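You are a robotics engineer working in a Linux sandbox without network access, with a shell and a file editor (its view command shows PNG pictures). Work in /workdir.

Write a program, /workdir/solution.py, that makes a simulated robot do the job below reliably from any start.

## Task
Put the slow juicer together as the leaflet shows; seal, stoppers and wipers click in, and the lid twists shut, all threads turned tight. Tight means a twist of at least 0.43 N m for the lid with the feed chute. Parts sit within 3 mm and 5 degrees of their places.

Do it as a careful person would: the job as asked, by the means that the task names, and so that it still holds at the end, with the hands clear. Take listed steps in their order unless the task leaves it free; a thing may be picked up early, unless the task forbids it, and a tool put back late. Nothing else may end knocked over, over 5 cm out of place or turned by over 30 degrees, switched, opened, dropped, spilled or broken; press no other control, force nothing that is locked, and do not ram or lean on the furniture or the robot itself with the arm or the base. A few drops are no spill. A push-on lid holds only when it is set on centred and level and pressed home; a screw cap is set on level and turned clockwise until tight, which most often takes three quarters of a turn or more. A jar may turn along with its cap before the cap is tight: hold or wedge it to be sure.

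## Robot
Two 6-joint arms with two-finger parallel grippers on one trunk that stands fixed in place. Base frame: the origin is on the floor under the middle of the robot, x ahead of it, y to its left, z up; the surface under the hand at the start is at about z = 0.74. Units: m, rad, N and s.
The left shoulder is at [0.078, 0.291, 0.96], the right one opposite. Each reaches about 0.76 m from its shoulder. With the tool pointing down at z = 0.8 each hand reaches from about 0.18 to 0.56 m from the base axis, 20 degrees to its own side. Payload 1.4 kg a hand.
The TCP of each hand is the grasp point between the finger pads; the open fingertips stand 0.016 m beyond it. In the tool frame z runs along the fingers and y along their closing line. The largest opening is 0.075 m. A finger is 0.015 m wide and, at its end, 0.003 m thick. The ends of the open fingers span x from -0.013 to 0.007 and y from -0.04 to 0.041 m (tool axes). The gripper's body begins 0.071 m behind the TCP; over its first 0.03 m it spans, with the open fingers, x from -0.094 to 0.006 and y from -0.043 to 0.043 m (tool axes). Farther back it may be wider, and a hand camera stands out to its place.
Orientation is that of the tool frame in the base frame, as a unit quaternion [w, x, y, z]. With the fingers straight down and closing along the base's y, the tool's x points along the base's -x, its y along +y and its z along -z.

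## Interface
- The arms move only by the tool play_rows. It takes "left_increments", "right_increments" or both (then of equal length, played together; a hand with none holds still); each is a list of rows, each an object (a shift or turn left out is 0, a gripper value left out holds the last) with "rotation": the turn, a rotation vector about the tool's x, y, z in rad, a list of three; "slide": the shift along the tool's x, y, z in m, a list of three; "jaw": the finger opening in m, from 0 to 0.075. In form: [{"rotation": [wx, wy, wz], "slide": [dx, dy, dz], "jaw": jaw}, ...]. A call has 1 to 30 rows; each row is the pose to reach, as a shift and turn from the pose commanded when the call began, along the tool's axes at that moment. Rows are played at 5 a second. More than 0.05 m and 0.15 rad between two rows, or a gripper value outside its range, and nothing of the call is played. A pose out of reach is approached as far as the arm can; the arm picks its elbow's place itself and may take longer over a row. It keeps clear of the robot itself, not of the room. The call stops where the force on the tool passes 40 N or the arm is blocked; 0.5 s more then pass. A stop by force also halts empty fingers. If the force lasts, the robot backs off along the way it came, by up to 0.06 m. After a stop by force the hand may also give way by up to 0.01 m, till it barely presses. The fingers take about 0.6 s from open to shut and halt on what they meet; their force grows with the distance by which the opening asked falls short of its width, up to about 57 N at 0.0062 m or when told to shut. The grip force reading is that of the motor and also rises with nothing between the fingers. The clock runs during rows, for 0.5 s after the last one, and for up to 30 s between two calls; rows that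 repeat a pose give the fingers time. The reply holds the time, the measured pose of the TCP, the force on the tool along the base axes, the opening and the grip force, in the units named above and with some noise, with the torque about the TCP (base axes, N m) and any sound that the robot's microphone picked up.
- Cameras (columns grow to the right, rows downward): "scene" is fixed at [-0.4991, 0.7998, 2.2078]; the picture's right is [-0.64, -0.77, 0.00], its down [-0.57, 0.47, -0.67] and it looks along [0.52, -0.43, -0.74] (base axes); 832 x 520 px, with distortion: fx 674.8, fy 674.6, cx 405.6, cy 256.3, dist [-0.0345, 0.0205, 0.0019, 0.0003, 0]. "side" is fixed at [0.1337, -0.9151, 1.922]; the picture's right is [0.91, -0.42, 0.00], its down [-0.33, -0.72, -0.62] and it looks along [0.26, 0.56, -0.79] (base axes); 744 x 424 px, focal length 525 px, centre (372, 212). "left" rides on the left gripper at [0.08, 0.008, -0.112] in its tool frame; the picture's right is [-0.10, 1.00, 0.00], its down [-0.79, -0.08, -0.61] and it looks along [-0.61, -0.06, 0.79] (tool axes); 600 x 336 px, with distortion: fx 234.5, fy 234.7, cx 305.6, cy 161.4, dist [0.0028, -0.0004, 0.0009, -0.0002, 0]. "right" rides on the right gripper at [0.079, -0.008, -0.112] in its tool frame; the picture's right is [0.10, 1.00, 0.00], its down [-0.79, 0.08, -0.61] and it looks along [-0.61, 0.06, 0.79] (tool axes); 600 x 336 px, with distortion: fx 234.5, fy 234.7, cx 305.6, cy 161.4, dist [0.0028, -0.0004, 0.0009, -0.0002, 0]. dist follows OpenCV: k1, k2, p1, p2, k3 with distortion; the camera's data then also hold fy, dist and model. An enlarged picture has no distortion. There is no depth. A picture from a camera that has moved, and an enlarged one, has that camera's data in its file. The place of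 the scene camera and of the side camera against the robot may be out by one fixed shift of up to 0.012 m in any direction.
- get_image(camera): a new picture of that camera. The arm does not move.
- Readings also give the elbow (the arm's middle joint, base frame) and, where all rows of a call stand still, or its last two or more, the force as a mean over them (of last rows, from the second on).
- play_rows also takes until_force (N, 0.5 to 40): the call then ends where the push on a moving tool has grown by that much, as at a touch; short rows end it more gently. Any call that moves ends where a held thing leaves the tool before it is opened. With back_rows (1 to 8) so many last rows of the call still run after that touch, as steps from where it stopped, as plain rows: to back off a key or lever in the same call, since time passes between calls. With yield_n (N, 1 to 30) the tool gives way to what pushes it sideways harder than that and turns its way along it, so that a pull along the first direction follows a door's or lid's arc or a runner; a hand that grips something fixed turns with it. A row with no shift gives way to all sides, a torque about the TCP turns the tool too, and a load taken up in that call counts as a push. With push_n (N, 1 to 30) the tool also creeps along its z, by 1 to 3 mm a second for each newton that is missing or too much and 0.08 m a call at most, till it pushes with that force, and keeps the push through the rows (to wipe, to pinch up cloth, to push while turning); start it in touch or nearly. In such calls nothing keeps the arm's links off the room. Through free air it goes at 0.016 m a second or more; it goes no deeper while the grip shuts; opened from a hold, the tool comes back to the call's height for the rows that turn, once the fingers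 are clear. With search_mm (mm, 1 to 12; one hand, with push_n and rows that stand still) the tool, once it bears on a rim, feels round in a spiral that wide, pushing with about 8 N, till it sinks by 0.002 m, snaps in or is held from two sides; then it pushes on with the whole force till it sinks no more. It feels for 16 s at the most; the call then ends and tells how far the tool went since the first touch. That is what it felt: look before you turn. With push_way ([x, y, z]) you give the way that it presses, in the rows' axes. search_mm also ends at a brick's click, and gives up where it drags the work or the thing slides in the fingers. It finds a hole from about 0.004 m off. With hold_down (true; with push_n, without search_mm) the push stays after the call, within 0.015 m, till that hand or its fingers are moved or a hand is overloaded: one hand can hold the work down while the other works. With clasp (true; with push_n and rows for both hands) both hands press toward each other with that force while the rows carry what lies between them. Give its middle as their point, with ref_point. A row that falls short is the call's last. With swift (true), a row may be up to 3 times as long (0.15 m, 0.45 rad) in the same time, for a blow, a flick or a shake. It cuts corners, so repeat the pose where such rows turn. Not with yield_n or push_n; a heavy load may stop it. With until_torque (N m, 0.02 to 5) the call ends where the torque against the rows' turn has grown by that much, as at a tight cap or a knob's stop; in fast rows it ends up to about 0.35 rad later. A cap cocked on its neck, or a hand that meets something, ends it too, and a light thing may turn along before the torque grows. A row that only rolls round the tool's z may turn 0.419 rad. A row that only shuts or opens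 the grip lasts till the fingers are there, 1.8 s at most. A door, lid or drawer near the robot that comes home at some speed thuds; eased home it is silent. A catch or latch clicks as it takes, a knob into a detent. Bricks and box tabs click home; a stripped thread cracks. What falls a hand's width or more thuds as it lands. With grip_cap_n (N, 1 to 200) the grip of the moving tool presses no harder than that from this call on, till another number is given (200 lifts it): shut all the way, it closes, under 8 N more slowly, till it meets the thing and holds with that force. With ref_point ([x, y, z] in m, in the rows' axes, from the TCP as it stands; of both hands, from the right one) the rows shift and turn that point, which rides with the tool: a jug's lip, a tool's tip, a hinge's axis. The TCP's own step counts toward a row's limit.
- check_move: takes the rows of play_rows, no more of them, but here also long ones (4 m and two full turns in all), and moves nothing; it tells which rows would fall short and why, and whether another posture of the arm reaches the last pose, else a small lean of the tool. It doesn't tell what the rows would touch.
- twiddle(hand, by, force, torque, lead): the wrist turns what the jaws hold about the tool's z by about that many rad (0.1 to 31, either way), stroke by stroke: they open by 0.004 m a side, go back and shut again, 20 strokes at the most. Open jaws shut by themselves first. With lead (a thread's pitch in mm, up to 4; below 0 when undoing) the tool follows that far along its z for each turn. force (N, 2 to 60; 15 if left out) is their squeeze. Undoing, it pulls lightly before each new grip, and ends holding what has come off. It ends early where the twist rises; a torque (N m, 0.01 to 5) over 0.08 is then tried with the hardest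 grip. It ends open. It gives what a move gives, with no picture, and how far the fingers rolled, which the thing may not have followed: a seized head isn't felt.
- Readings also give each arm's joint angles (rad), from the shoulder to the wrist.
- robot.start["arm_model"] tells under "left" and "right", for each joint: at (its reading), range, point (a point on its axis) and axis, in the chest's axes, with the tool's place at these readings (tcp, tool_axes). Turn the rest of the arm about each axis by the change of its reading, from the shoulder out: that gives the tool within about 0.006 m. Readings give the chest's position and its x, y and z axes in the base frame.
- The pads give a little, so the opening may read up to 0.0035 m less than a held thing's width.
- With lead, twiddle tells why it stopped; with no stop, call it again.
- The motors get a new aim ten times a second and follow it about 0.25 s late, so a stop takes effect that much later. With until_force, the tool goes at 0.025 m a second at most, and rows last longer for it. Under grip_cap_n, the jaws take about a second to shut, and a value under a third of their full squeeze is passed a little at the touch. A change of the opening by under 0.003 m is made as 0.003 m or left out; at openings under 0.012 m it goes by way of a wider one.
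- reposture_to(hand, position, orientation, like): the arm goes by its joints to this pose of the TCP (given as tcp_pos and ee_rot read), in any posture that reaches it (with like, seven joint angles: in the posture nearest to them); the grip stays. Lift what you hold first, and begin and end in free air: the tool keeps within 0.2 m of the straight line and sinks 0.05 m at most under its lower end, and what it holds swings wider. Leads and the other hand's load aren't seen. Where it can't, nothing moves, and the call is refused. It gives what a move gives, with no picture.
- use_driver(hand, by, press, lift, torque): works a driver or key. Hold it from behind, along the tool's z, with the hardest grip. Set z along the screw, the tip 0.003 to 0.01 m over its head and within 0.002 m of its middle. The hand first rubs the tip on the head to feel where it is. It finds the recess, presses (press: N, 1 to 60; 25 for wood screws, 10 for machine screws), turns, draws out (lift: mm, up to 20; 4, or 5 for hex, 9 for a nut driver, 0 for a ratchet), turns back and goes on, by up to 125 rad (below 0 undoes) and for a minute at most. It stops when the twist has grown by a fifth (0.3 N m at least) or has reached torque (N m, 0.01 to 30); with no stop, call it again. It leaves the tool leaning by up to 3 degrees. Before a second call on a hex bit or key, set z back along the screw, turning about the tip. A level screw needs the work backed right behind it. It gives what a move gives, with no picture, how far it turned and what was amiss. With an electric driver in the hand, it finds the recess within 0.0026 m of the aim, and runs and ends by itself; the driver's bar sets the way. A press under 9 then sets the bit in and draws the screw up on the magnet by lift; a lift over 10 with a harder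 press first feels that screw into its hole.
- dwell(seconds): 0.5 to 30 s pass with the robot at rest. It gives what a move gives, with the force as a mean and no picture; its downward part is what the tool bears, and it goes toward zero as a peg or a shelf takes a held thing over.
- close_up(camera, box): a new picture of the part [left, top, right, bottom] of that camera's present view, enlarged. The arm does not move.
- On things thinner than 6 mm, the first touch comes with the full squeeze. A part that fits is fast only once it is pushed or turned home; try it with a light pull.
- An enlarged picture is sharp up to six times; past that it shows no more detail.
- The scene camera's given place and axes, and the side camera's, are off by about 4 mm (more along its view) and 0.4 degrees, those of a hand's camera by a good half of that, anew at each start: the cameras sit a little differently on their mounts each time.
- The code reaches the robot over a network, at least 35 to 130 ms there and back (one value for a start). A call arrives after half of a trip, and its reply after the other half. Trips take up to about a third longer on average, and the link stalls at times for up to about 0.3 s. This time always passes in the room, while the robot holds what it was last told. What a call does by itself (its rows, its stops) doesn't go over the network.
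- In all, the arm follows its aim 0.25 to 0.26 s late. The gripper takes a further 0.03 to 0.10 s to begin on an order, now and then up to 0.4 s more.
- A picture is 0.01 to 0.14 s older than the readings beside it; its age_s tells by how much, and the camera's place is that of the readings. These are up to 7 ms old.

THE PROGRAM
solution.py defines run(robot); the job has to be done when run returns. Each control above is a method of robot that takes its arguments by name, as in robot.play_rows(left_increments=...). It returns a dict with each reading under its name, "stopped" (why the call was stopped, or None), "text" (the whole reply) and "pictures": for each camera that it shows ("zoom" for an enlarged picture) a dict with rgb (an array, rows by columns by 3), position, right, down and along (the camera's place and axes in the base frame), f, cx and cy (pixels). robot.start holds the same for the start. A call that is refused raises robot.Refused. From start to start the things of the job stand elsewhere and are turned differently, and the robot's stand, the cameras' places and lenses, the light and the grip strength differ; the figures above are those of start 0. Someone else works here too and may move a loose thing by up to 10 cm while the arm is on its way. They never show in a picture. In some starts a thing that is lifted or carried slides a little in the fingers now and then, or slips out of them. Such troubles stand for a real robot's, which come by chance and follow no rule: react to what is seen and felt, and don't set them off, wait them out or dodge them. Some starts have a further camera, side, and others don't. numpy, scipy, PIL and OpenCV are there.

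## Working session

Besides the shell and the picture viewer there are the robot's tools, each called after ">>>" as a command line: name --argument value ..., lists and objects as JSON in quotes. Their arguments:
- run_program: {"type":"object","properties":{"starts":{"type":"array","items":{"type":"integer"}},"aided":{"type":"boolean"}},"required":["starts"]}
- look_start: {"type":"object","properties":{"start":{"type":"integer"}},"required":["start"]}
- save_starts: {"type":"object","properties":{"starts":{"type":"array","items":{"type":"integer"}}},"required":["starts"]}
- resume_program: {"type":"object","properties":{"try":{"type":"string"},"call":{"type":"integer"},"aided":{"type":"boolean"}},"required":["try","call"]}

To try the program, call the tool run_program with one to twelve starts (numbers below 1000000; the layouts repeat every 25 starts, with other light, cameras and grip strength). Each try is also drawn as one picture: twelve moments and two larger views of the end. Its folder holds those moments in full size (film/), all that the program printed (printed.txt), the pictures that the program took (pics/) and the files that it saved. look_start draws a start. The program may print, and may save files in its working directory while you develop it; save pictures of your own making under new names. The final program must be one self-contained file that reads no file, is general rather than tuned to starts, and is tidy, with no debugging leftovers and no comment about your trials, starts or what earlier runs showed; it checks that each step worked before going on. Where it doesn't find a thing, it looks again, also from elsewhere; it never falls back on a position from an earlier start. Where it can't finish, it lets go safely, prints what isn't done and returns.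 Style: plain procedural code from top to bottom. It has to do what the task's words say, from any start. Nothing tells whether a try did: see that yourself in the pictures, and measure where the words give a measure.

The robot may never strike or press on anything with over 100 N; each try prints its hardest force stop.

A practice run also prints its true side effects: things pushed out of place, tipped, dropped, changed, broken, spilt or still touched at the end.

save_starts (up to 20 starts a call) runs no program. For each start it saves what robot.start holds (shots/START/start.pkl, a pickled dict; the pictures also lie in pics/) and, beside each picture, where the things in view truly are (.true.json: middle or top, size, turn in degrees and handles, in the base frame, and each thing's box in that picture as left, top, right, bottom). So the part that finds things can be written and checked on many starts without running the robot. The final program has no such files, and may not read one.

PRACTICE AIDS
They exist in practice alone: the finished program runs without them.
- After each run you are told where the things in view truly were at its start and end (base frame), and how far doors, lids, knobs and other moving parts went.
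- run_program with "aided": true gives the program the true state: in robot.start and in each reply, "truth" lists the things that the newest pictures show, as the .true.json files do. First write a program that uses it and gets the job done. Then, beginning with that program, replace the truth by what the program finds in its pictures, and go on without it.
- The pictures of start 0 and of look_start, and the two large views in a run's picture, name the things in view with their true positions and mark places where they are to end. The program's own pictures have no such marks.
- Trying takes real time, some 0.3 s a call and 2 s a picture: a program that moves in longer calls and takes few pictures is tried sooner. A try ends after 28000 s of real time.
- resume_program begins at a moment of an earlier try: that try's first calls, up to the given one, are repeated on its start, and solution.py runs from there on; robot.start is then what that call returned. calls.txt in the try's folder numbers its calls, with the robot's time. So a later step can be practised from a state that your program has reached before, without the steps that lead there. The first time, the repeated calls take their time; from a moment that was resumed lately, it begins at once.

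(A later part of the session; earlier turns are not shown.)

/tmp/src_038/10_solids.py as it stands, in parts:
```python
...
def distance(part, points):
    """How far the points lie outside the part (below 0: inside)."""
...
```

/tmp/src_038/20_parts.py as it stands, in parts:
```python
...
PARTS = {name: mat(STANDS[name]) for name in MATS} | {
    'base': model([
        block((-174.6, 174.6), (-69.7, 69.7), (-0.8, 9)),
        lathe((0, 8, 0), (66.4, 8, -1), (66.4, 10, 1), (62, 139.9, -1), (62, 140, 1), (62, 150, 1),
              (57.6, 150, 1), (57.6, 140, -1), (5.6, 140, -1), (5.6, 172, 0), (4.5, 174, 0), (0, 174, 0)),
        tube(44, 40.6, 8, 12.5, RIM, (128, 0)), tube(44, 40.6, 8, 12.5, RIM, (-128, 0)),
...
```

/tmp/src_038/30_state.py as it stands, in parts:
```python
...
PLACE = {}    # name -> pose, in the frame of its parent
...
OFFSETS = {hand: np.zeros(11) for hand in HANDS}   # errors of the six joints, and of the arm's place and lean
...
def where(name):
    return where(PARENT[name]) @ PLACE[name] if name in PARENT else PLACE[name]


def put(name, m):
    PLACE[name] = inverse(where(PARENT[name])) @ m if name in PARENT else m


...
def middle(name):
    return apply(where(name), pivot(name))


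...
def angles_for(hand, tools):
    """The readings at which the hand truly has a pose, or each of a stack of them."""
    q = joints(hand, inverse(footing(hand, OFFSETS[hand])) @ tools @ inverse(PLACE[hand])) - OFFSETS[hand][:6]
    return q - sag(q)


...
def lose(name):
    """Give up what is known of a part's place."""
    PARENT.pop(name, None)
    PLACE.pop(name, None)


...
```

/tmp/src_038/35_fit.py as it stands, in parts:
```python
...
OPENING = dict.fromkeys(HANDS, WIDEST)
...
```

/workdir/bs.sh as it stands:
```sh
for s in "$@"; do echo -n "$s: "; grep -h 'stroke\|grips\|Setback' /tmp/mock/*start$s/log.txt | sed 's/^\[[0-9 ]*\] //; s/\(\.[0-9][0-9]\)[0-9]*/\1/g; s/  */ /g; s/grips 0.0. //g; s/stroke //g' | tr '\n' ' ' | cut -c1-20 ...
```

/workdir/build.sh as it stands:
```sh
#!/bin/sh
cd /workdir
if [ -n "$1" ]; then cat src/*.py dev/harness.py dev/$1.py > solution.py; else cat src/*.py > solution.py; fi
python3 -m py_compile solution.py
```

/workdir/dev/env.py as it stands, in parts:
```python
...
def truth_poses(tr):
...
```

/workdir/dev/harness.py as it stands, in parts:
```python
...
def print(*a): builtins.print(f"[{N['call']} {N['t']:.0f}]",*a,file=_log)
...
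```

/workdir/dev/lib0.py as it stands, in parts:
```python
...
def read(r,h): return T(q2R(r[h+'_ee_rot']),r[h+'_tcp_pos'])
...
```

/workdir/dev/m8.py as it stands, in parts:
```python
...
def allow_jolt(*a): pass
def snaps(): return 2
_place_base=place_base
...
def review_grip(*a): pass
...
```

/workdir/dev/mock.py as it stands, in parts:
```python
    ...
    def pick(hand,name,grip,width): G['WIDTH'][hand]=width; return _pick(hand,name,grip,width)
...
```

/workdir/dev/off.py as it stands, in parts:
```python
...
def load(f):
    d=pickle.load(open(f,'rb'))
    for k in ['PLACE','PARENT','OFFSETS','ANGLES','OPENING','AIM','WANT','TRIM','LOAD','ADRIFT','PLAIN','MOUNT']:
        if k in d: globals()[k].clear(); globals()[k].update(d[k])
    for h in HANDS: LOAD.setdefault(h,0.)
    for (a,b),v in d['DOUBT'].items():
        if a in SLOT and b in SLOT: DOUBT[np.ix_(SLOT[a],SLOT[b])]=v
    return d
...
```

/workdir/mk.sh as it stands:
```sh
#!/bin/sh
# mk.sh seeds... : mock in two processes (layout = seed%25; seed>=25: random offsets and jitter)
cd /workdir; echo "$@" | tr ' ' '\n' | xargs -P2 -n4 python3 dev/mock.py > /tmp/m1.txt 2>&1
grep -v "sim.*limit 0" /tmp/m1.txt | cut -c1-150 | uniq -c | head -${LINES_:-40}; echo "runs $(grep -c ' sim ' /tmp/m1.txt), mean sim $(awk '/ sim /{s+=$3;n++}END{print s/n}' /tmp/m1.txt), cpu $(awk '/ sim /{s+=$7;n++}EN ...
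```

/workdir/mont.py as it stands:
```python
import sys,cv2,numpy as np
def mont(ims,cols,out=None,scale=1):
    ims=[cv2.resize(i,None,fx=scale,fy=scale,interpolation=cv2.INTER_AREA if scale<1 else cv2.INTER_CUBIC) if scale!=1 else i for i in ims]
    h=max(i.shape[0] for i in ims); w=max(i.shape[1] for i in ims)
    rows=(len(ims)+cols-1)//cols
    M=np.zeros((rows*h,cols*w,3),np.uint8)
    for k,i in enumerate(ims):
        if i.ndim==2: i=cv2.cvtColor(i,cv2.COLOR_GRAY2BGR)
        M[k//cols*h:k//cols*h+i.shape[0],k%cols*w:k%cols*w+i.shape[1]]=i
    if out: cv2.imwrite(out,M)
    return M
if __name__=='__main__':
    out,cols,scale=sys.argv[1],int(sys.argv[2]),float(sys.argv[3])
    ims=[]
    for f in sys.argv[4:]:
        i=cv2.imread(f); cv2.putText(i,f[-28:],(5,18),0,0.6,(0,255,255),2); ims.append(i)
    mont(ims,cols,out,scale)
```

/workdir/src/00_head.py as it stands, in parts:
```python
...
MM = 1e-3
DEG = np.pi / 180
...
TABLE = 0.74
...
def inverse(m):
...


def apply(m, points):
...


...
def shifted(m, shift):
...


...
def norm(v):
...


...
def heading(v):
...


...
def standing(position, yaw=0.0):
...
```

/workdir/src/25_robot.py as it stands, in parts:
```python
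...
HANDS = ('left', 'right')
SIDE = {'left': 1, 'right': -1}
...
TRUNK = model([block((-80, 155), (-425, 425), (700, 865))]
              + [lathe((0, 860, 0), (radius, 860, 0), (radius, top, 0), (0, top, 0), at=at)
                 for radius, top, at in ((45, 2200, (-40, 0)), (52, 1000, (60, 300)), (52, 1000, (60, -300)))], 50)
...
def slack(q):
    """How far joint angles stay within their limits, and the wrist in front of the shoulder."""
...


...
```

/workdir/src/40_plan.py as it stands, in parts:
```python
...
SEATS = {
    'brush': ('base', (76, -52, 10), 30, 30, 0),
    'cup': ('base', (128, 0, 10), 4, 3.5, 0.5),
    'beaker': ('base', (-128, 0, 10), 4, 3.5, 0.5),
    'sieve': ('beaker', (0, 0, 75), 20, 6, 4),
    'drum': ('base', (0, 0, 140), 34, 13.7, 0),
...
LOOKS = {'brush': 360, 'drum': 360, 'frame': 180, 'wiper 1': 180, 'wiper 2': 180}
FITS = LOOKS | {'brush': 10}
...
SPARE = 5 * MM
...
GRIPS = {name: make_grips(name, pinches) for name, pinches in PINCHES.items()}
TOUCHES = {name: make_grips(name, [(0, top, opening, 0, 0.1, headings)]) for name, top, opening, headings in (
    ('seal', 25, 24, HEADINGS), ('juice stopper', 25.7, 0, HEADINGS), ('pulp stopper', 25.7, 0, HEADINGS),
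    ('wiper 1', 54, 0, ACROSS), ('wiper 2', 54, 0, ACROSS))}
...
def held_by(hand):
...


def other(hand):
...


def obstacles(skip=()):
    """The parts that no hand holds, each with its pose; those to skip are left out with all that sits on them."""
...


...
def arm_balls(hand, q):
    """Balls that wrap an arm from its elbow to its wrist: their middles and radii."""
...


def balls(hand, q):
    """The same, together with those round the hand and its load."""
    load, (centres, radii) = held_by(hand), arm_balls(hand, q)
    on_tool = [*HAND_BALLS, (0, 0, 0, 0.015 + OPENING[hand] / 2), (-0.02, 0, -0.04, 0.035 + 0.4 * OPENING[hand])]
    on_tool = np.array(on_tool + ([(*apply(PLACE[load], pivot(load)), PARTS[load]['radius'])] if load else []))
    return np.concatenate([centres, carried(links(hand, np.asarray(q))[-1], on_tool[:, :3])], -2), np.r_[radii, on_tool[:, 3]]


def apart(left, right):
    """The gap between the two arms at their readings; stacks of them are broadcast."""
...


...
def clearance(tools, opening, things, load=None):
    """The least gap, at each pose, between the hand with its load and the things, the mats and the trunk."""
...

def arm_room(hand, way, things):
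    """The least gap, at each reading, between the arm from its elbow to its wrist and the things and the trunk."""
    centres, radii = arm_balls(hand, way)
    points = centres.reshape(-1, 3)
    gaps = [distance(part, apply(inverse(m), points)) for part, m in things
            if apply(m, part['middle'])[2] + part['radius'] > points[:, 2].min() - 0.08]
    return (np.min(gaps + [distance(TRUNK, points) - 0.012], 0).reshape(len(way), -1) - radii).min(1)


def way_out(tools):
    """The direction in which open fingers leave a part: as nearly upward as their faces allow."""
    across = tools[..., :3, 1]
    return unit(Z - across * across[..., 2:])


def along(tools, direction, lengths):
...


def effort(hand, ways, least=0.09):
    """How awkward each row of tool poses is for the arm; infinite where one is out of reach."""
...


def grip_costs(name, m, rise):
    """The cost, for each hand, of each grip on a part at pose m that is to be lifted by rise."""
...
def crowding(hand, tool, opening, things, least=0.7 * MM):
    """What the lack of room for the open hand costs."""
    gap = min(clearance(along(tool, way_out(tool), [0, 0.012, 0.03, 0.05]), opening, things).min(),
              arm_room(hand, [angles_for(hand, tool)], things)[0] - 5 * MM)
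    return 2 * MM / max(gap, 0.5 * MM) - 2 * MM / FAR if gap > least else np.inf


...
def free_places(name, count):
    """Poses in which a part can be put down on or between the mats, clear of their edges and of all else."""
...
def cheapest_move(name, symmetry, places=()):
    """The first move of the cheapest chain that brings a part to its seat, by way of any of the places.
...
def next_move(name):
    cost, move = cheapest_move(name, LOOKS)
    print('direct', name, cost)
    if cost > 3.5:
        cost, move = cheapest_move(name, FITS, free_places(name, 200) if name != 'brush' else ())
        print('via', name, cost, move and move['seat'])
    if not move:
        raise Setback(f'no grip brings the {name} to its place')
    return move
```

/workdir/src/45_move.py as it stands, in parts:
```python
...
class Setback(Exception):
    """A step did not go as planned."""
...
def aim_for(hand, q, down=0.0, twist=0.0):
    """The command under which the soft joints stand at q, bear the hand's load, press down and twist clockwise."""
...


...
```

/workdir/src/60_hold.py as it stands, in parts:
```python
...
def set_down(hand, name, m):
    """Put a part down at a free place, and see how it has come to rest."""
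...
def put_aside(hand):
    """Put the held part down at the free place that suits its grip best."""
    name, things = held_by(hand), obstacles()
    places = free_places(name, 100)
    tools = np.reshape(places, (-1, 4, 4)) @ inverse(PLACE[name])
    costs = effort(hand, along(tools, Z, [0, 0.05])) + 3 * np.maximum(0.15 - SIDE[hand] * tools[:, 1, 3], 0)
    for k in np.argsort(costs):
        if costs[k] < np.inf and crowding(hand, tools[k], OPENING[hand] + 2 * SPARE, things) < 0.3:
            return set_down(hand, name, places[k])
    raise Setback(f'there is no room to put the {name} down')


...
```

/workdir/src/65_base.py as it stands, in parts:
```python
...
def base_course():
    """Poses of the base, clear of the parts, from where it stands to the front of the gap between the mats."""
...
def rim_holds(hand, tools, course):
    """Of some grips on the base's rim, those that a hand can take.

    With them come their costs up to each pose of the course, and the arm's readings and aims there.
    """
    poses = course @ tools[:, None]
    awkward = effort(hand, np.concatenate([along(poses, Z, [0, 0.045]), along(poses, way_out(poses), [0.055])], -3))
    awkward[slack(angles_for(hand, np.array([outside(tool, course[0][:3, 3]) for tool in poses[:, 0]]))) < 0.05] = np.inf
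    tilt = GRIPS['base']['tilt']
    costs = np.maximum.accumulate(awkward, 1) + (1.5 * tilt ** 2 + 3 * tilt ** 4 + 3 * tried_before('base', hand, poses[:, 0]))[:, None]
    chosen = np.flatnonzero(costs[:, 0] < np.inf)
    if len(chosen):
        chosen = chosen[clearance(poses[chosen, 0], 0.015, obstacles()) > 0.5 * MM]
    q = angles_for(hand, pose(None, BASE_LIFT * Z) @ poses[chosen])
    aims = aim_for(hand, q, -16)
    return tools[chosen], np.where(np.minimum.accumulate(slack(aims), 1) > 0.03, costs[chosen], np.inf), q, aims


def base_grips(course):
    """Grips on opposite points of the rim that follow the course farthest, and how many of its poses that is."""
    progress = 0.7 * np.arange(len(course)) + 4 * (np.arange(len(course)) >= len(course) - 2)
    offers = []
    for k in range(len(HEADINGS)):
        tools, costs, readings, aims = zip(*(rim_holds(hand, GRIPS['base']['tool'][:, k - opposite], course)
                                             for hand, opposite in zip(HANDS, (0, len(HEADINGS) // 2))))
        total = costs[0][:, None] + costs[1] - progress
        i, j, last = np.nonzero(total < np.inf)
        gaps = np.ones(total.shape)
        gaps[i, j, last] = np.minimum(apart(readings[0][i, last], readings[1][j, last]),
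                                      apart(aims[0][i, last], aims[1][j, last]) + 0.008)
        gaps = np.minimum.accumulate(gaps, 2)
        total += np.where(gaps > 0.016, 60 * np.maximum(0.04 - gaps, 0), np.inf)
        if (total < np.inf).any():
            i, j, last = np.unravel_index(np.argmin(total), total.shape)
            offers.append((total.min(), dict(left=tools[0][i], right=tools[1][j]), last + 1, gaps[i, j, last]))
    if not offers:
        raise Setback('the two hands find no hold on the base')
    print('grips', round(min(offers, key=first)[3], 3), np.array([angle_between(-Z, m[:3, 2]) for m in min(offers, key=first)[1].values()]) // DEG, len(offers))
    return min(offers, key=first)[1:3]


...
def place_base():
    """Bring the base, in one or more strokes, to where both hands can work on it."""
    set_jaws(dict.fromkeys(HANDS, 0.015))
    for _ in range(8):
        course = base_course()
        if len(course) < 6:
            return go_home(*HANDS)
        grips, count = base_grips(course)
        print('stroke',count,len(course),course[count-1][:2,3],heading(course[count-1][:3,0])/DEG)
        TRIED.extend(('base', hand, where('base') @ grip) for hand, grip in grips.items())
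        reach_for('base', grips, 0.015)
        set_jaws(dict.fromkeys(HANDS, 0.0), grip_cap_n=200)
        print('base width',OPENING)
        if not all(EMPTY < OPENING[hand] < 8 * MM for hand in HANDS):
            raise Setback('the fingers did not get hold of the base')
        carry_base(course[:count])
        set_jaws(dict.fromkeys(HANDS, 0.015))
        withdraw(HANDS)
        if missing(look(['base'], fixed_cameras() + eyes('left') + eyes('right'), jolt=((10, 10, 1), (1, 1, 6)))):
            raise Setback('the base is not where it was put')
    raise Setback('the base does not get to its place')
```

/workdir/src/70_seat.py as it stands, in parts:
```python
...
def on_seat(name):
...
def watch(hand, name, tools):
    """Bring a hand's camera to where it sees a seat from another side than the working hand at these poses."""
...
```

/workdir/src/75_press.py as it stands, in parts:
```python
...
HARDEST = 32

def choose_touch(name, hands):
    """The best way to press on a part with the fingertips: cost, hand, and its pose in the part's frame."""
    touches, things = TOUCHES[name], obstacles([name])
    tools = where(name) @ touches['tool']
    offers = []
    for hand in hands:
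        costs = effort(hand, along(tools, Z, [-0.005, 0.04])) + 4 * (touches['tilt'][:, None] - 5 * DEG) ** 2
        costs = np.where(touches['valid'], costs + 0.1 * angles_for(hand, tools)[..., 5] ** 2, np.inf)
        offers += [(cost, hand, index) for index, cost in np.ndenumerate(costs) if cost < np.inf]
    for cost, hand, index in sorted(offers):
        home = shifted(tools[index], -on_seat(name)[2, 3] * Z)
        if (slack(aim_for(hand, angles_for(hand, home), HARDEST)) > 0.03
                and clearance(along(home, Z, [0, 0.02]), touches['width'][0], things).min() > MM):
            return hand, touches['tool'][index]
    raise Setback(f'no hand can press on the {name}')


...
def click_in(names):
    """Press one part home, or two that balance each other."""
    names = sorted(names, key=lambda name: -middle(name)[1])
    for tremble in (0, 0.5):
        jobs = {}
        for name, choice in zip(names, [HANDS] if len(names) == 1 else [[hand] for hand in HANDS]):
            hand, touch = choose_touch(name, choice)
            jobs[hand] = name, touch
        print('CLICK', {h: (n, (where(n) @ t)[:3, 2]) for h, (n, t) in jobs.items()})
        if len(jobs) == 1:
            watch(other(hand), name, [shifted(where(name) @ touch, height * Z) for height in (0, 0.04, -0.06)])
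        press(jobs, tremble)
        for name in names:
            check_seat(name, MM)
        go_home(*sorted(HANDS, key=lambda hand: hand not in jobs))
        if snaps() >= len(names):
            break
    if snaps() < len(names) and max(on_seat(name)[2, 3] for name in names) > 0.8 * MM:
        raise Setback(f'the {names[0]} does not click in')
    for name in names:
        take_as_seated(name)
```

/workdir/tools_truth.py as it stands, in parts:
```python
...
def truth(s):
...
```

```bash
cat /tmp/bash_jobs.1000/b95c83f74fe3/stdout | tail -n +5; cd /tmp/mock; grep -c LIMIT 000_start*/log.txt | grep -v ":0" | tr '\n' ' '
```

```text
      1 25 sim 936 calls 616 cpu 34 limit 3
      1 26 sim 984 calls 700 cpu 38 limit 9
      1 32 sim 1012 calls 736 cpu 38 limit 6
      1 38 sim 989 calls 704 cpu 34 limit 6
      1 40 sim 957 calls 700 cpu 35 limit 6
      1 33 sim 1070 calls 766 cpu 49 limit 6
      1 35 sim 969 calls 699 cpu 35 limit 5
      3 50 no grip brings the pulp stopper to its place
      1 GAVE UP ('juice stopper', 'pulp stopper')
      1 50 sim 424 calls 274 cpu 30 limit 3
      3 51 no grip brings the pulp stopper to its place
      1 GAVE UP ('juice stopper', 'pulp stopper')
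      1 52 there is no free way for the left hand
      1 53 sim 998 calls 724 cpu 38 limit 5
      1 42 sim 997 calls 643 cpu 46 limit 2
      1 60 sim 1033 calls 734 cpu 40 limit 5
      1 54 sim 1026 calls 734 cpu 38 limit 5
      1 56 the base does not get to its place
      1 63 sim 1102 calls 813 cpu 50 limit 6
runs 40, mean sim 971.75, cpu 39.325
000_start25/log.txt:3 000_start26/log.txt:9 000_start32/log.txt:6 000_start33/log.txt:6 000_start35/log.txt:5 000_start38/log.txt:6 000_start40/log.txt:6 000_start42/log.txt:2 000_start50/log.txt:3 000_start53/log.txt:5 000_start54/log.txt:5 000_start6/log.txt:9 000_start60/log.txt:5 000_start63/log.txt:6 
```

```bash
cd /tmp/mock; for s in 25 26 32 38 40 33 35 53 60 54 63; do echo "== $s $(grep -h 'stroke' 000_start$s/log.txt | tail -1 | cut -c1-70 | sed 's/^\[[0-9 ]*\]//')"; awk '/PART|CLICK|STROKE/{p=$3" "$4" "$5" "$6" "$7" "$8" "$9" "$10} /LIMIT/{print p, $0}' 000_start$s/log.txt | sed 's/np.float64//g; s/\(\.[0-9][0-9][0-9]\)[0-9]*/\1/g' | cut -c1-130 | sed -n '1p;$p'; done; cd /workdir; sh bs.sh 56;  grep -h "via\|direct\|PART" /tmp/mock/000_start5[01]/log.txt | grep pulp | cut -c1-150; grep -B6 "Setback" /tmp/mock/000_start52/log.txt | cut -c1-150
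```

```text
== 25  stroke 17 17 [ 0.34 -0.06] -90.0
PART pulp stopper left seat True tilts [10. [282 454]   !! LIMIT meet ((0.104), (0.003))
PART pulp stopper left seat True tilts [10. [288 459]   !! LIMIT meet ((0.101), (0.004))
== 26  stroke 21 21 [ 0.3  -0.02] -90.0
PART pulp stopper left seat True tilts [10. [271 444]   !! LIMIT meet ((0.464), (-0.000))
CLICK {'left': ('juice stopper', array([ 0.13, -0.11, -0.98])), [348 523]   !! LIMIT meet ((-0.003), (0.127))
== 32  stroke 14 14 [ 0.29 -0.  ] -100.0
CLICK {'left': ('juice stopper', array([ 0.13, -0.11, -0.98])), [362 527]   !! LIMIT meet ((-0.018), (0.098))
CLICK {'left': ('juice stopper', array([ 0.13, -0.11, -0.98])), [369 539]   !! LIMIT meet ((-0.016), (0.108))
== 38  stroke 19 19 [ 0.28 -0.  ] -80.0
CLICK {'left': ('juice stopper', array([ 0.11, -0.13, -0.98])), [351 508]   !! LIMIT meet ((-0.004), (0.105))
CLICK {'left': ('juice stopper', array([ 0.11, -0.13, -0.98])), [358 520]   !! LIMIT meet ((-0.003), (0.111))
== 40  stroke 16 16 [0.3  0.01] -90.0
CLICK {'left': ('juice stopper', array([ 0.13, -0.11, -0.98])), [350 492]   !! LIMIT meet ((-0.010), (0.119))
CLICK {'left': ('juice stopper', array([ 0.13, -0.11, -0.98])), [357 503]   !! LIMIT meet ((-0.012), (0.124))
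== 33  stroke 10 10 [0.3  0.02] -90.0
CLICK {'left': ('juice stopper', array([ 0.13, -0.11, -0.98])), [393 559]   !! LIMIT meet ((-0.006), (0.114))
CLICK {'left': ('juice stopper', array([ 0.13, -0.11, -0.98])), [400 570]   !! LIMIT meet ((-0.005), (0.118))
== 35  stroke 20 20 [0.3  0.03] -90.0
CLICK {'left': ('juice stopper', array([ 0.13, -0.11, -0.98])), [352 492]   !! LIMIT meet ((-0.001), (0.119))
CLICK {'left': ('juice stopper', array([ 0.13, -0.11, -0.98])), [358 503]   !! LIMIT meet ((-0.000), (0.132))
== 53  stroke 14 14 [0.3  0.02] -90.0
CLICK {'left': ('juice stopper', array([ 0.13, -0.11, -0.98])), [372 521]   !! LIMIT meet ((-0.012), (0.105))
CLICK {'left': ('juice stopper', array([ 0.13, -0.11, -0.98])), [378 532]   !! LIMIT meet ((-0.012), (0.112))
== 60  stroke 7 7 [0.3  0.03] -90.0
CLICK {'left': ('juice stopper', array([ 0.13, -0.11, -0.98])), [394 549]   !! LIMIT meet ((-0.005), (0.107))
CLICK {'left': ('juice stopper', array([ 0.13, -0.11, -0.98])), [400 560]   !! LIMIT meet ((-0.005), (0.110))
== 54  stroke 9 9 [ 0.3  -0.11] -90.0
CLICK {'left': ('juice stopper', array([ 0.09, -0.15, -0.98])), [400 552]   !! LIMIT meet ((-0.012), (0.084))
CLICK {'left': ('juice stopper', array([ 0.09, -0.15, -0.98])), [406 560]   !! LIMIT meet ((-0.012), (0.099))
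== 63  stroke 30 30 [ 0.28 -0.03] -100.0
CLICK {'left': ('juice stopper', array([ 0.11, -0.13, -0.98])), [460 626]   !! LIMIT meet ((-0.007), (0.092))
CLICK {'left': ('juice stopper', array([ 0.11, -0.13, -0.98])), [467 638]   !! LIMIT meet ((-0.007), (0.095))
56: [40. 70.] 1 3 25 [ 0.56 -0.03] 29.99 [60. 30.] 3 4 23 [ 0.53 -0.03] 29.99 [60. 25.] 8 7 20 [ 0.47 -0.03] 25.0 [40. 20.] 16 2 14 [ 0.46 -0.03] 17.48 [40. 5.] 14 1 14 [ 0.46 -0.03] 17.50 [35. 40.] 14 2 
[268 416] direct pulp stopper inf
[268 416] via pulp stopper inf None
[270 419] direct pulp stopper inf
[270 419] via pulp stopper inf None
[272 421] direct pulp stopper inf
[272 421] via pulp stopper inf None
[269 425] direct pulp stopper inf
[269 425] via pulp stopper inf None
[271 428] direct pulp stopper inf
[271 428] via pulp stopper inf None
[273 431] direct pulp stopper inf
[273 431] via pulp stopper inf None
[423 525]   check: would meet
[424 525]   check: would meet
[425 525]   check: would meet
[426 525]   check: would meet
[427 525]   check: would meet
[428 525]   check: would meet
[428 525] Setback: there is no free way for the left hand.
```

```bash
cd /workdir && cat > /tmp/a.py <<'E'
exec(open('/workdir/dev/off.py').read())
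load('/tmp/mock/000_start56/fail1.pkl')
c=base_course(); print(where('base')[:2,3],heading(where('base')[:3,0])/DEG); print([(*(m[:2,3]*1000).round().astype(int).tolist(),round(heading(m[:3,0])/DEG)) for m in c])
for s in (50,51):
    load(f'/tmp/mock/000_start{s}/fail1.pkl'); n='pulp stopper'; m=where(n); print(m[:3,3],m[:3,2],[(k,middle(k)[:2]) for k in PLACE if k in SEATS and k!=n and norm(middle(k)-middle(n))<0.12])
    cs=grip_costs(n,m,0.045); print(np.isfinite(cs).sum((1,2)))
    g=GRIPS[n]
    for h,kind,k in zip(*np.nonzero(np.isfinite(cs))):
        t=m@g['tool'][kind,k]
        if kind%3==0: print(h,round(g['tilt'][kind]/DEG),k,t[:3,2],t[2,1].round(2),(clearance(along(t,way_out(t),[0,0.012,0.03,0.05]),g['width'][kind]+0.01,obstacles([n]))/MM).round(1),end=' | ')
    print()
E
python3 /tmp/a.py | cut -c1-1500
```

```text
[ 0.41 -0.04] -34.974594040109594
[(406, -37, -35), (405, -40, -37), (399, -47, -45), (389, -52, -55), (379, -52, -65), (374, -57, -75), (374, -57, -85), (374, -52, -90), (374, -52, -90)]
[0.3  0.17 0.75] [ 0.21 -0.89  0.41] [('beaker', array([0.33, 0.07])), ('wiper 1', array([0.35, 0.23])), ('wiper 2', array([0.32, 0.22]))]
[58 78]
0 -80 7 [-0.28 -0.29 -0.92] 0.31 [-2.7 -4.1  0.1 15.6] | 0 -65 7 [-0.31 -0.03 -0.95] 0.31 [ -3.4 -12.6  -1.1   5.3] | 0 25 28 [-0.08  0.66 -0.75] 0.16 [-37.9 -37.1 -36.5 -24.4] | 0 25 29 [-0.01  0.68 -0.73] 0.31 [-38.6 -36.4 -34.5 -27. ] | 0 40 25 [-0.32  0.39 -0.86] -0.31 [-11.   -9.6 -13.7 -12.6] | 0 40 26 [-0.21  0.4  -0.89] -0.16 [-13.6 -10.1  -9.7  -9.4] | 0 40 27 [-0.1   0.43 -0.9 ] -0.0 [-15.6 -10.5  -9.  -10.1] | 0 40 28 [ 0.01  0.46 -0.89] 0.16 [-17.6 -10.2 -10.5  -9.8] | 0 40 29 [ 0.11  0.49 -0.86] 0.31 [-19.5 -16.2  -8.8 -11.6] | 0 55 25 [-0.32  0.14 -0.94] -0.31 [ -9.4 -12.8  -9.4 -11.1] | 0 55 26 [-0.18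  0.16 -0.97] -0.16 [-10.4  -8.1  -9.1 -11.3] | 0 55 27 [-0.04  0.19 -0.98] -0.0 [-7.9 -7.9 -9.  -8.2] | 0 55 28 [ 0.09  0.22 -0.97] 0.16 [ -8.7  -8.7 -10.8 -11.2] | 0 55 29 [ 0.22  0.27 -0.94] 0.31 [ -8.1 -10.5  -9.8  -5.6] | 0 70 25 [-0.3  -0.12 -0.95] -0.31 [-7.8 -6.9 -5.5 -1.6] | 0 70 26 [-0.14 -0.1  -0.98] -0.16 [-8.2 -7.6 -5.6 -0.6] | 0 70 27 [ 0.02 -0.07 -1.  ] -0.0 [-8.5 -6.8 -3.6 -2. ] | 0 70 28 [ 0.17 -0.02 -0.98] 0.16 [-8.3 -8.7 -3.2 -3.1] | 0 70 29 [ 0.32  0.03 -0.95] 0.31 [-7.4 -8.3 -4.2  0.5] | 1 -65 11 [ 0.29  0.11 -0.95] -0.31 [-2.  -3.2  2.1  7.5] | 1 -50 9 [-0.06  0.27 -0.96] 0.0 [ -7.2   3.1 -10.3 -15. ] | 1 -50 10 [ 0.06  0.3  -0.95] -0.16 [-10.5   1.3 -12.1 -14.1] | 1 -50 11 [ 0.19  0.35 -0.92] -0.31 [-5.7  0.2 -8.2 -9.6] | 1 -35 7 [-0.31  0.47 -0.83] 0.31 [-12.8 -11.1  -9.6  -8.8] | 1 -35 8 [-0.22  0.48 -0.85] 0.16 [-11.4 -11.1 -10.7 -14.1] | 
[0.24 0.19 0.75] [ 0.77 -0.5   0.41] [('wiper 2', array([0.26, 0.26]))]
[63 75]
0 25 25 [-0.64  0.24 -0.73] -0.31 [ -8.9  -9.7 -12.1  -8. ] | 0 25 26 [-0.59  0.3  -0.75] -0.16 [ -7.7  -9.4 -14.5  -9.2] | 0 25 27 [-0.55  0.36 -0.75] -0.0 [-11.   -9.  -10.2  -8.9] | 0 25 28 [-0.51  0.42 -0.75] 0.16 [ -8.2 -13.6 -12.3  -9.3] | 0 25 29 [-0.48  0.48 -0.73] 0.31 [-11.  -11.5  -9.6 -11.8] | 0 40 25 [-0.5   0.06 -0.86] -0.31 [-9.2 -9.2 -9.3 -8.7] | 0 40 26 [-0.43  0.15 -0.89] -0.16 [-10.5  -8.9 -10.3 -10.1] | 0 40 27 [-0.37  0.24 -0.9 ] -0.0 [ -8.9 -10.4  -9.9  -9.5] | 0 40 28 [-0.31  0.33 -0.89] 0.16 [ -8.3 -11.9 -12.9  -9. ] | 0 40 29 [-0.26  0.43 -0.86] 0.31 [-11.6 -11.8  -9.6  -8.7] | 0 55 25 [-0.33 -0.12 -0.94] -0.31 [-10.   -7.9  -6.6  -5.6] | 0 55 26 [-0.24 -0.01 -0.97] -0.16 [-7.3 -8.  -7.8 -4.4] | 0 55 27 [-0.16  0.1  -0.98] -0.0 [ -9.5 -10.3  -8.5  -5.6] | 0 55 28 [-0.09  0.23 -0.97] 0.16 [ -9.2 -10.   -7.6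  -6.3] | 0 55 29 [-0.02  0.35 -0.94] 0.31 [-10.1  -9.1  -7.7  -8.4] | 0 70 25 [-0.14 -0.29 -0.95] -0.31 [-5.7 -7.9 -2.3  9.1] | 0 70 26 [-0.04 -0.17 -0.98] -0.16 [-7.3 -4.9 -5.  12.2] | 0 70 27 [ 0.06 -0.04 -1.  ] -0.0 [-8.7 -5.4 -1.7 13.4] | 0 70 28 [ 0.14  0.1  -0.98] 0.16 [-8.3 -4.  -0.2 12.8] | 0 70 29 [ 0.21  0.24 -0.95] 0.31 [-14.8  -8.1   1.   15.3] | 1 -80 10 [ 0.29  0.01 -0.96] -0.16 [-37.8 -38.8 -33.6 -25.2] | 1 -80 11 [ 0.37  0.16 -0.92] -0.31 [-42.9 -44.5 -39.7 -31.9] | 1 -65 10 [ 0.07  0.14 -0.99] -0.16 [-19.5 -17.1 -12.2  -9.9] | 1 -65 11 [ 0.14  0.28 -0.95] -0.31 [-25.8 -27.4 -23.9 -18. ] | 1 -50 10 [-0.16  0.26 -0.95] -0.16 [ -7.9   
```

```bash
cd /workdir && grep -h 'stroke\|grips' /tmp/mock/000_start56/log.txt | sed 's/^\[[0-9 ]*\] //; s/\(\.[0-9][0-9][0-9]\)[0-9]*/\1/g' | paste - - ; cat > /tmp/a.py <<'E'
exec(open('/workdir/dev/off.py').read())
load('/tmp/mock/000_start56/fail1.pkl')
put('base',standing([0.465,-0.03,TABLE],17.5*DEG))
c=base_course(); print([(*(m[:2,3]*1000).round().astype(int).tolist(),round(heading(m[:3,0])/DEG)) for m in c])
g,n=base_grips(c); print(n)
E
python3 /tmp/a.py
```

```text
grips 0.016 [40. 70.] 1	stroke 3 25 [ 0.56 -0.03] 29.999
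grips 0.017 [60. 30.] 3	stroke 4 23 [ 0.53 -0.03] 29.999
grips 0.053 [60. 25.] 8	stroke 7 20 [ 0.47 -0.03] 25.0
grips 0.037 [40. 20.] 16	stroke 2 14 [ 0.46 -0.03] 17.485
grips 0.016 [40.  5.] 14	stroke 1 14 [ 0.46 -0.03] 17.500
grips 0.017 [35. 40.] 14	stroke 2 14 [ 0.45 -0.03] 13.755
grips 0.038 [35. 30.] 16	stroke 3 13 [ 0.43 -0.03] -5.000
grips 0.018 [35. 15.] 16	stroke 5 12 [ 0.41 -0.04] -35.0
grips 0.017 [50. 60.] 18	stroke 9 9 [ 0.37 -0.05] -90.0
[(465, -30, 18), (459, -31, 14), (449, -32, 5), (439, -32, -5), (429, -32, -15), (419, -32, -25), (409, -37, -35), (399, -47, -45), (389, -52, -55), (379, -52, -65), (374, -57, -75), (374, -57, -85), (374, -52, -90), (374, -52, -90)]
grips 0.041 [40. 25.] 14
3
```

```bash
cd /workdir && cat >> /tmp/a.py <<'E'
print({h:OFFSETS[h][:6]/DEG for h in HANDS})
for k in range(0,36,2):
    tools, costs, readings, aims = zip(*(rim_holds(hand, GRIPS['base']['tool'][:, k - opposite], c) for hand, opposite in zip(HANDS, (0, 18))))
    if not all(map(len,tools)): continue
    total = costs[0][:, None] + costs[1]
    g1=apart(readings[0][:,None],readings[1][None]); g2=apart(aims[0][:,None],aims[1][None])
    g=np.minimum.accumulate(np.minimum(g1,g2+0.008),2)
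    print(k,[len(t) for t in tools],[int(np.isfinite(x).sum(1).max()) for x in costs],'best total by last',np.where(g>0.016,total+60*np.maximum(0.04-g,0),np.inf).min((0,1)).round(1)[:9], (np.where(np.isfinite(total),g1,-1).max((0,1))*1e3).round()[:9],(np.where(np.isfinite(total),g2,-1).max((0,1))*1e3).round()[:9])
E
python3 /tmp/a.py | tail -n +4
```

```text
{'left': array([-0.42,  0.16,  0.89,  2.64,  1.11,  4.46]), 'right': array([-0.34,  0.01, -0.53, -4.04,  3.66, -6.3 ])}
0 [7, 23] [5, 14] best total by last [ 3.   3.2  5.4  6.4 11.1  inf  inf  inf  inf] [   66.    68.    73.    77.    79. -1000. -1000. -1000. -1000.] [   66.    64.    67.    61.    54. -1000. -1000. -1000. -1000.]
2 [8, 17] [7, 14] best total by last [3.3 3.6 4.2 5.  inf inf inf inf inf] [   44.    45.    47.    40.    23.     8.    -9. -1000. -1000.] [   25.    23.    20.    22.     7.    16.     2. -1000. -1000.]
4 [8, 21] [9, 9] best total by last [7.4 inf inf inf inf inf inf inf inf] [ 37.  38.  38.  30.  25.  -9. -20. -25. -36.] [ 14.  16.  16.  13.   9.   6.   1.  -6. -19.]
6 [4, 13] [9, 7] best total by last [5.9 6.  inf inf inf inf inf inf inf] [   26.    23.    13.     6.     3.    -8.   -11. -1000. -1000.] [   18.    22.    17.     8.    12.    -2.   -10. -1000. -1000.]
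12 [14, 10] [14, 12] best total by last [ 7.4  7.4  7.5  9.  11.  11.   inf  inf  inf] [30. 31. 33. 33. 30. 31. 26. 17.  8.] [12. 12. 12. 11. 10.  8. 12. 18.  8.]
14 [16, 8] [9, 14] best total by last [6.2 6.2 6.4 7.5 7.6 inf inf inf inf] [35. 36. 35. 33. 35. 34. 31. 31. 25.] [20. 22. 22. 18. 15. 13. 12.  7. 11.]
16 [12, 4] [7, 14] best total by last [11.4 11.4 11.5 11.5 11.9  inf  inf  inf  inf] [   35.    35.    35.    37.    38.    33.    30. -1000. -1000.] [   17.    18.    22.    26.    26.    18.    12. -1000. -1000.]
34 [3, 14] [2, 14] best total by last [8.3 8.5 inf inf inf inf inf inf inf] [   77.    78. -1000. -1000. -1000. -1000. -1000. -1000. -1000.] [   70.    67. -1000. -1000. -1000. -1000. -1000. -1000. -1000.]
```

```bash
cd /workdir && sed -n 38,50p src/20_parts.py; cat > /tmp/a.py <<'E'
exec(open('/workdir/dev/off.py').read())
load('/tmp/mock/000_start56/fail1.pkl')
g=GRIPS['base']; m=where('base')
print((g['tilt']/DEG).round())
for k in range(0,36):
    c=clearance(m@g['tool'][:,k],0.015,[(PARTS['base'],m)]); print(k,(c>0.5*MM).sum(),end=' | ')
E
python3 /tmp/a.py
```

```text
    'base': model([
        block((-174.6, 174.6), (-69.7, 69.7), (-0.8, 9)),
        lathe((0, 8, 0), (66.4, 8, -1), (66.4, 10, 1), (62, 139.9, -1), (62, 140, 1), (62, 150, 1),
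              (57.6, 150, 1), (57.6, 140, -1), (5.6, 140, -1), (5.6, 172, 0), (4.5, 174, 0), (0, 174, 0)),
        tube(44, 40.6, 8, 12.5, RIM, (128, 0)), tube(44, 40.6, 8, 12.5, RIM, (-128, 0)),
        tube(10.3, 7, 8, 39.7, RIM, (76, -52)),
        block((6.8, 12.7), (66.3, 75.7), (140, 166)), block((-6.8, -12.7), (66.3, 75.7), (140, 166)),
        block((-12.7, 12.7), (66.3, 75.7), (101, 140)),
        convex((12 * np.cos(a), y, 65.3 + 12 * np.sin(a)) for a in np.arange(12) * np.pi / 6 for y in (-67.2, -64)),
    ], 4),
    'brush': model([lathe((0, 0, 0), (4.9, 0, 0), (5.9, 1, 0), (5.9, 88, -1), (0, 88, 0)),
                    block((-4, 3), (-5.6, 5.6), (88, 124.5)), block((3, 14), (-5, 5), (92, 123), -1)], 2.5),
    'cup': model([can(105, 0)], 3),
[-30. -30. -25. -25. -20. -20. -15. -15. -10. -10.  -5.  -5.   0.   0.   5.   5.  10.  10.  15.  15.  20.  20.  25.  25.  30.  30.  35.  35.  40.  40.  45.  45.  50.  50.  55.  55.  60.  60.  65.
  65.  70.  70.  75.]
0 43 | 1 43 | 2 41 | 3 39 | 4 37 | 5 37 | 6 28 | 7 15 | 8 0 | 9 0 | 10 0 | 11 16 | 12 30 | 13 38 | 14 38 | 15 40 | 16 43 | 17 43 | 18 43 | 19 43 | 20 43 | 21 43 | 22 43 | 23 43 | 24 43 | 25 43 | 26 43 | 27 43 | 28 43 | 29 43 | 30 43 | 31 43 | 32 43 | 33 43 | 34 43 | 35 43 | 
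```

```bash
cd /workdir && cat > /tmp/e.py <<'E'
from dev.ed import *
cut('40','def arm_room(','def way_out(','''def trunk_room(hand, q):
    """By how much the gap between an arm and the trunk is wider than the robot wants it."""
    centres, radii = balls(hand, q)
    return (distance(TRUNK, centres.reshape(-1, 3)).reshape(centres.shape[:-1]) - radii).min(-1) - 0.01


def arm_room(hand, way, things):
    """The least gap, at each reading, between the arm from its elbow to its wrist and the things or the trunk."""
    centres, radii = arm_balls(hand, way)
    gaps = [(distance(part, apply(inverse(m), centres.reshape(-1, 3))).reshape(len(way), -1) - radii).min(1)
            for part, m in things if apply(m, part['middle'])[2] + part['radius'] > centres[..., 2].min() - 0.08]
    return np.min(gaps + [trunk_room(hand, way)], 0)


''')
sub('40','arm_room(hand, [angles_for(hand, tool)], things)[0] - 5 * MM)','arm_room(hand, [angles_for(hand, tool)], things)[0] - 3 * MM)')
sub('65','''    return tools[chosen], np.where(np.minimum.accumulate(slack(aims), 1) > 0.03, costs[chosen], np.inf), q, aims''',
'''    possible = np.logical_and.accumulate((slack(aims) > 0.03) & (trunk_room(hand, aims) > 3 * MM), 1)
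    return tools[chosen], np.where(possible, costs[chosen], np.inf), q, aims''')
sub('65','''    progress = 0.7 * np.arange(len(course)) + 4 * (np.arange(len(course)) >= len(course) - 2)
''','''    index = np.arange(len(course))
    progress = 0.8 * index + 3 * np.minimum(index, 3) + 4 * (index >= len(course) - 2)
''')
sub('65','for _ in range(8):','for _ in range(10):')
cut('75','def choose_touch(','def snaps(','''def touches_on(name, hand):
    """The best ways for a hand to press on a part: their costs, poses in the part's frame, and hardest aims."""
    touches = TOUCHES[name]
    tools = shifted(where(name), -on_seat(name)[2, 3] * Z) @ touches['tool']
    q = angles_for(hand, tools)
    aims = aim_for(hand, q, HARDEST)
    costs = effort(hand, along(tools, Z, [-0.005, 0.04])) + 4 * (touches['tilt'][:, None] - 5 * DEG) ** 2 + 0.1 * q[..., 5] ** 2
    costs[~touches['valid'] | (slack(aims) < 0.03) | (trunk_room(hand, aims) < 0)] = np.inf
    best = np.unravel_index(np.argsort(costs, None)[:60], costs.shape)
    room = clearance(tools[best], touches['width'][0], obstacles([name]))
    return costs[best] + np.maximum(1.5 - room / MM, 0) ** 2, touches['tool'][best], aims[best]


def plan_press(names):
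    """For each hand that is to press: its part, and its pose in that part's frame."""
    names = sorted(names, key=lambda name: -middle(name)[1])
    costs, tools, aims = zip(touches_on(names[0], 'left'), touches_on(names[-1], 'right'))
    if len(names) == 2:
        total = costs[0][:, None] + costs[1] + 200 * np.maximum(0.02 - apart(aims[0][:, None], aims[1]), 0)
        chosen = enumerate(np.unravel_index(np.argmin(total), total.shape))
    else:
        total = np.array(costs)
        chosen = [np.unravel_index(np.argmin(total), total.shape)]
    if total.min() > 12:
        raise Setback(f'no hand can press on the {names[0]}')
    return {HANDS[side]: (names[-side], tools[side][k]) for side, k in chosen}


''')
cut('75','''    names = sorted(names, key=lambda name: -middle(name)[1])
    for tremble''','''        print('CLICK\'''','''    for tremble in (0, 0.5):
        jobs = plan_press(names)
''')
sub('75','''            watch(other(hand), name, [shifted''','''            (hand, (name, touch)), = jobs.items()
            watch(other(hand), name, [shifted''')
sub('40','''    if not move:
        raise Setback(f'no grip brings the {name} to its place')
    return move''','''    return move''')
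sub('70','''        move = next_move(name)
''','''        move = next_move(name)
        if not move:
            make_room(name)
            continue
''')
sub('70',"f'the {name} does not come to lie well'","f'no grip brings the {name} to its place'")
cut('60','def put_aside(','def review_grip(','''def put_aside(hand, shunned=None):
    """Put the held part down at the free place that suits its grip best, away from a part that is to be shunned."""
    name, things = held_by(hand), obstacles()
    places = np.reshape(free_places(name, 100), (-1, 4, 4))
    tools = places @ inverse(PLACE[name])
    costs = effort(hand, along(tools, Z, [0, 0.05])) + 3 * np.maximum(0.15 - SIDE[hand] * tools[:, 1, 3], 0)
    if shunned:
        costs += 30 * np.maximum(0.2 - norm(places[:, :3, 3] - middle(shunned)), 0)
    for k in np.argsort(costs):
        if costs[k] < np.inf and crowding(hand, tools[k], OPENING[hand] + 2 * SPARE, things) < 0.3:
            return set_down(hand, name, places[k])
    raise Setback(f'there is no room to put the {name} down')


def make_room(name):
    """Move the nearest loose part away from one that the hands cannot get at."""
    gaps = {each: distance(PARTS[each], apply(inverse(where(each)), middle(name)[None]))[0]
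            for each in SEATS if each in PLACE and each not in PARENT and each not in (name, 'brush')}
    for each in sorted(gaps, key=gaps.get):
        grips, m, things = GRIPS[each], where(each), obstacles([each])
        costs = grip_costs(each, m, 0.045)
        for side, kind, k in zip(*np.unravel_index(np.argsort(costs, None)[:100], costs.shape)):
            hand, grip, width = HANDS[side], grips['tool'][kind, k], grips['width'][kind]
            if gaps[each] < 0.15 and costs[side, kind, k] + crowding(hand, m @ grip, width + 2 * SPARE, things) < 2:
                pick(hand, each, grip, width)
                return put_aside(hand, name)
    raise Setback(f'the hands cannot get at the {name}')


''')
E
python3 /tmp/e.py; ./build.sh m8 && time ./mk.sh 26 32 50 51 52 56 42 54
```

```text
      2 32 the brush cannot be brought to its place in this grip
      2 32 there is no room to put the brush down
      1 GAVE UP ('brush',)
      3 51 the hands cannot get at the pulp stopper
      1 GAVE UP ('juice stopper', 'pulp stopper')
      1 42 sim 997 calls 643 cpu 51 limit 2
      2 54 the brush cannot be brought to its place in this grip
      2 54 there is no room to put the brush down
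      1 GAVE UP ('brush',)
runs 8, mean sim 738.75, cpu 41.375
real	2m55.820s
user	5m36.762s
sys	0m1.594s
```

```bash
cd /workdir && cat > /tmp/e.py <<'E'
from dev.ed import *
sub('40','''def balls(hand, q):
    """The same, together with those round the hand and its load."""
    load, (centres, radii) = held_by(hand), arm_balls(hand, q)
''','''def balls(hand, q, laden=True):
    """The same, together with those round the hand and its load."""
    load, (centres, radii) = laden and held_by(hand), arm_balls(hand, q)
''')
sub('40','''    centres, radii = balls(hand, q)
    return (distance(TRUNK''','''    centres, radii = balls(hand, q, laden=False)
    return (distance(TRUNK''')
E
python3 /tmp/e.py; cat > /tmp/a.py <<'E'
exec(open('/workdir/dev/off.py').read())
load('/tmp/mock/000_start32/fail1.pkl')
d=pickle.load(open('/workdir/tours/56_state.pkl','rb')) if 0 else None
from tools_truth import truth
for n in list(PLACE):
    if n in SEATS: lose(n)
for h in HANDS: OFFSETS[h][:]=0; PLACE[h]=np.eye(4); OPENING[h]=0.02
print([ (s,np.round([t for t in truth(s) if 'brush' in t['name']][0]['centre'][:2],2).tolist(),round([t for t in truth(s) if 'brush' in t['name']][0]['yaw'])) for s in range(0,20,2)])
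T=truth_poses(truth(7)); put('brush',T['brush']); print(middle('brush'),where('brush')[:3,2])
for y in (-0.08,-0.02,0.04):
    print('y',y)
    for x in (0.28,0.31,0.34,0.38,0.42,0.46):
        r=[]
        for yaw in range(-150,-20,15):
            put('base',standing([x,y,TABLE],yaw*DEG)); c,mv=cheapest_move('brush',FITS)
            r.append(f"{c:4.1f}{mv['hand'][0]}" if mv else '  -  ')
        print(x,' '.join(r))
E
python3 /tmp/a.py
```

```text
[(0, [0.3, -0.32], -1), (2, [0.28, -0.37], -3), (4, [0.26, -0.39], 6), (6, [0.37, -0.34], 7), (8, [0.25, -0.28], -2), (10, [0.27, -0.28], -8), (12, [0.31, -0.27], -2), (14, [0.39, -0.28], 1), (16, [0.35, -0.33], 0), (18, [0.35, -0.23], -4)]
[ 0.25 -0.28  0.76] [ 0. -1.  0.]
y -0.08
0.28   -     -    2.7r  2.5r  2.3r  2.3r  2.3r  2.3r  2.3r
0.31  2.6r  2.4r  2.4r  2.3r  2.3r  2.3r  2.3r  2.3r  2.2r
0.34  2.4r  2.4r  2.3r  2.3r  2.3r  2.3r  2.3r  2.2r  2.2r
0.38  2.3r  2.3r  2.3r  2.3r  2.2r  2.2r  2.2r  2.1r  2.1r
0.42  2.2r  2.2r  2.2r  2.2r  2.2r  2.1r  2.1r  2.1r  2.1r
0.46  2.1r  2.1r  2.1r  2.1r  2.1r  2.1r  2.1r  2.1r  2.1r
y -0.02
0.28   -     -    2.7r  2.4r  2.3r  2.3r  2.3r  2.3r  2.2r
0.31  2.5r  2.3r  2.3r  2.3r  2.3r  2.3r  2.2r  2.2r  2.2r
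0.34  2.2r  2.3r  2.3r  2.3r  2.2r  2.2r  2.2r  2.1r  2.1r
0.38  2.2r  2.2r  2.2r  2.2r  2.2r  2.1r  2.1r  2.1r  2.1r
0.42  2.1r  2.1r  2.1r  2.1r  2.1r  2.1r  2.1r  2.1r  2.1r
0.46  2.1r  2.1r  2.1r  2.1r  2.1r  2.1r  2.1r  2.1r  2.1r
y 0.04
0.28   -     -    2.8r  2.3r  2.3r  2.2r  2.2r  2.2r  2.1r
0.31  2.4r  2.2r  2.3r  2.2r  2.2r  2.2r  2.1r  2.1r  2.1r
0.34  2.2r  2.2r  2.2r  2.2r  2.1r  2.1r  2.1r  2.1r  2.1r
0.38  2.1r  2.1r  2.1r  2.1r  2.1r  2.1r  2.1r  2.1r  2.1r
0.42  2.1r  2.1r  2.1r  2.1r  2.1r  2.1r  2.1r  2.0r  2.1r
0.46  2.0r  2.0r  2.0r  2.0r  2.0r  2.0r  2.0r  2.0r  2.1r
```

```bash
cd /workdir && python3 - <<'E'
s=open('/tmp/a.py').read()
s=s.replace("cheapest_move('brush',FITS)","cheapest_move('brush',LOOKS)").replace("""f"{c:4.1f}{mv['hand'][0]}\"""","""f"{c:4.1f}{mv['hand'][0]}{slack(angles_for(mv['hand'],mv['goal']@mv['grip'])):.2f}\"""").replace("'  -  '","'    -    '").replace("print([ (s","0 and print([ (s")
open('/tmp/a.py','w').write(s)
E
python3 /tmp/a.py
```

```text
[ 0.25 -0.28  0.76] [ 0. -1.  0.]
y -0.08
0.28     -         -         -         -      2.4r0.32  2.5r0.19  2.5r0.56  2.7r0.35  3.3r0.30
0.31     -         -         -      2.7r0.24  2.3r0.43  2.5r0.18  2.6r0.48  2.9r0.25     -    
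0.34     -         -      3.2r0.16  2.3r0.26  2.3r0.54  2.5r0.66  2.6r0.39  3.1r0.30     -    
0.38     -      3.4r0.20  2.3r0.22  2.3r0.41  2.3r0.58  2.5r0.43  2.7r0.34  3.4r0.24     -    
0.42  2.5r0.25  2.2r0.29  2.2r0.36  2.2r0.57  2.3r0.57  2.5r0.42  3.0r0.42     -         -    
0.46  2.1r0.46  2.1r0.42  2.2r0.51  2.2r0.68  2.3r0.57  2.5r0.41  3.1r0.27     -         -    
y -0.02
0.28     -         -         -         -      2.4r0.28  2.3r0.55  2.5r0.67  2.6r0.35  3.1r0.27
0.31     -         -         -      2.6r0.21  2.3r0.39  2.3r0.57  2.5r0.64  2.7r0.33  3.4r0.24
0.34     -         -      2.9r0.16  2.3r0.28  2.3r0.51  2.3r0.52  2.6r0.54  3.0r0.42     -    
0.38     -      3.0r0.17  2.2r0.31  2.2r0.43  2.3r0.64  2.3r0.46  2.6r0.26  3.2r0.26     -    
0.42  2.4r0.42  2.1r0.43  2.1r0.44  2.2r0.58  2.3r0.62  2.3r0.41  2.7r0.23  5.0r0.27     -    
0.46  2.1r0.63  2.1r0.55  2.1r0.58  2.2r0.75  2.3r0.61  2.3r0.38  2.9r0.20     -         -    
y 0.04
0.28     -         -         -         -      2.3r0.35  2.3r0.60  2.3r0.44  2.6r0.45  3.0r0.32
0.31     -         -         -      2.5r0.30  2.2r0.45  2.3r0.61  2.4r0.37  2.7r0.40  3.3r0.28
0.34     -         -      2.7r0.31  2.2r0.39  2.2r0.56  2.3r0.60  2.4r0.30  2.8r0.13  5.2r0.22
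0.38     -      2.7r0.30  2.1r0.46  2.1r0.52  2.2r0.72  2.3r0.59  2.4r0.23  3.0r0.34     -    
0.42  2.4r0.55  2.1r0.61  2.1r0.58  2.1r0.67  2.2r0.70  2.3r0.58  2.5r0.47  3.5r0.22     -    
0.46  2.1r0.83  2.0r0.72  2.1r0.71  2.1r0.83  2.2r0.68  2.3r0.51  2.6r0.36     -         -    
```

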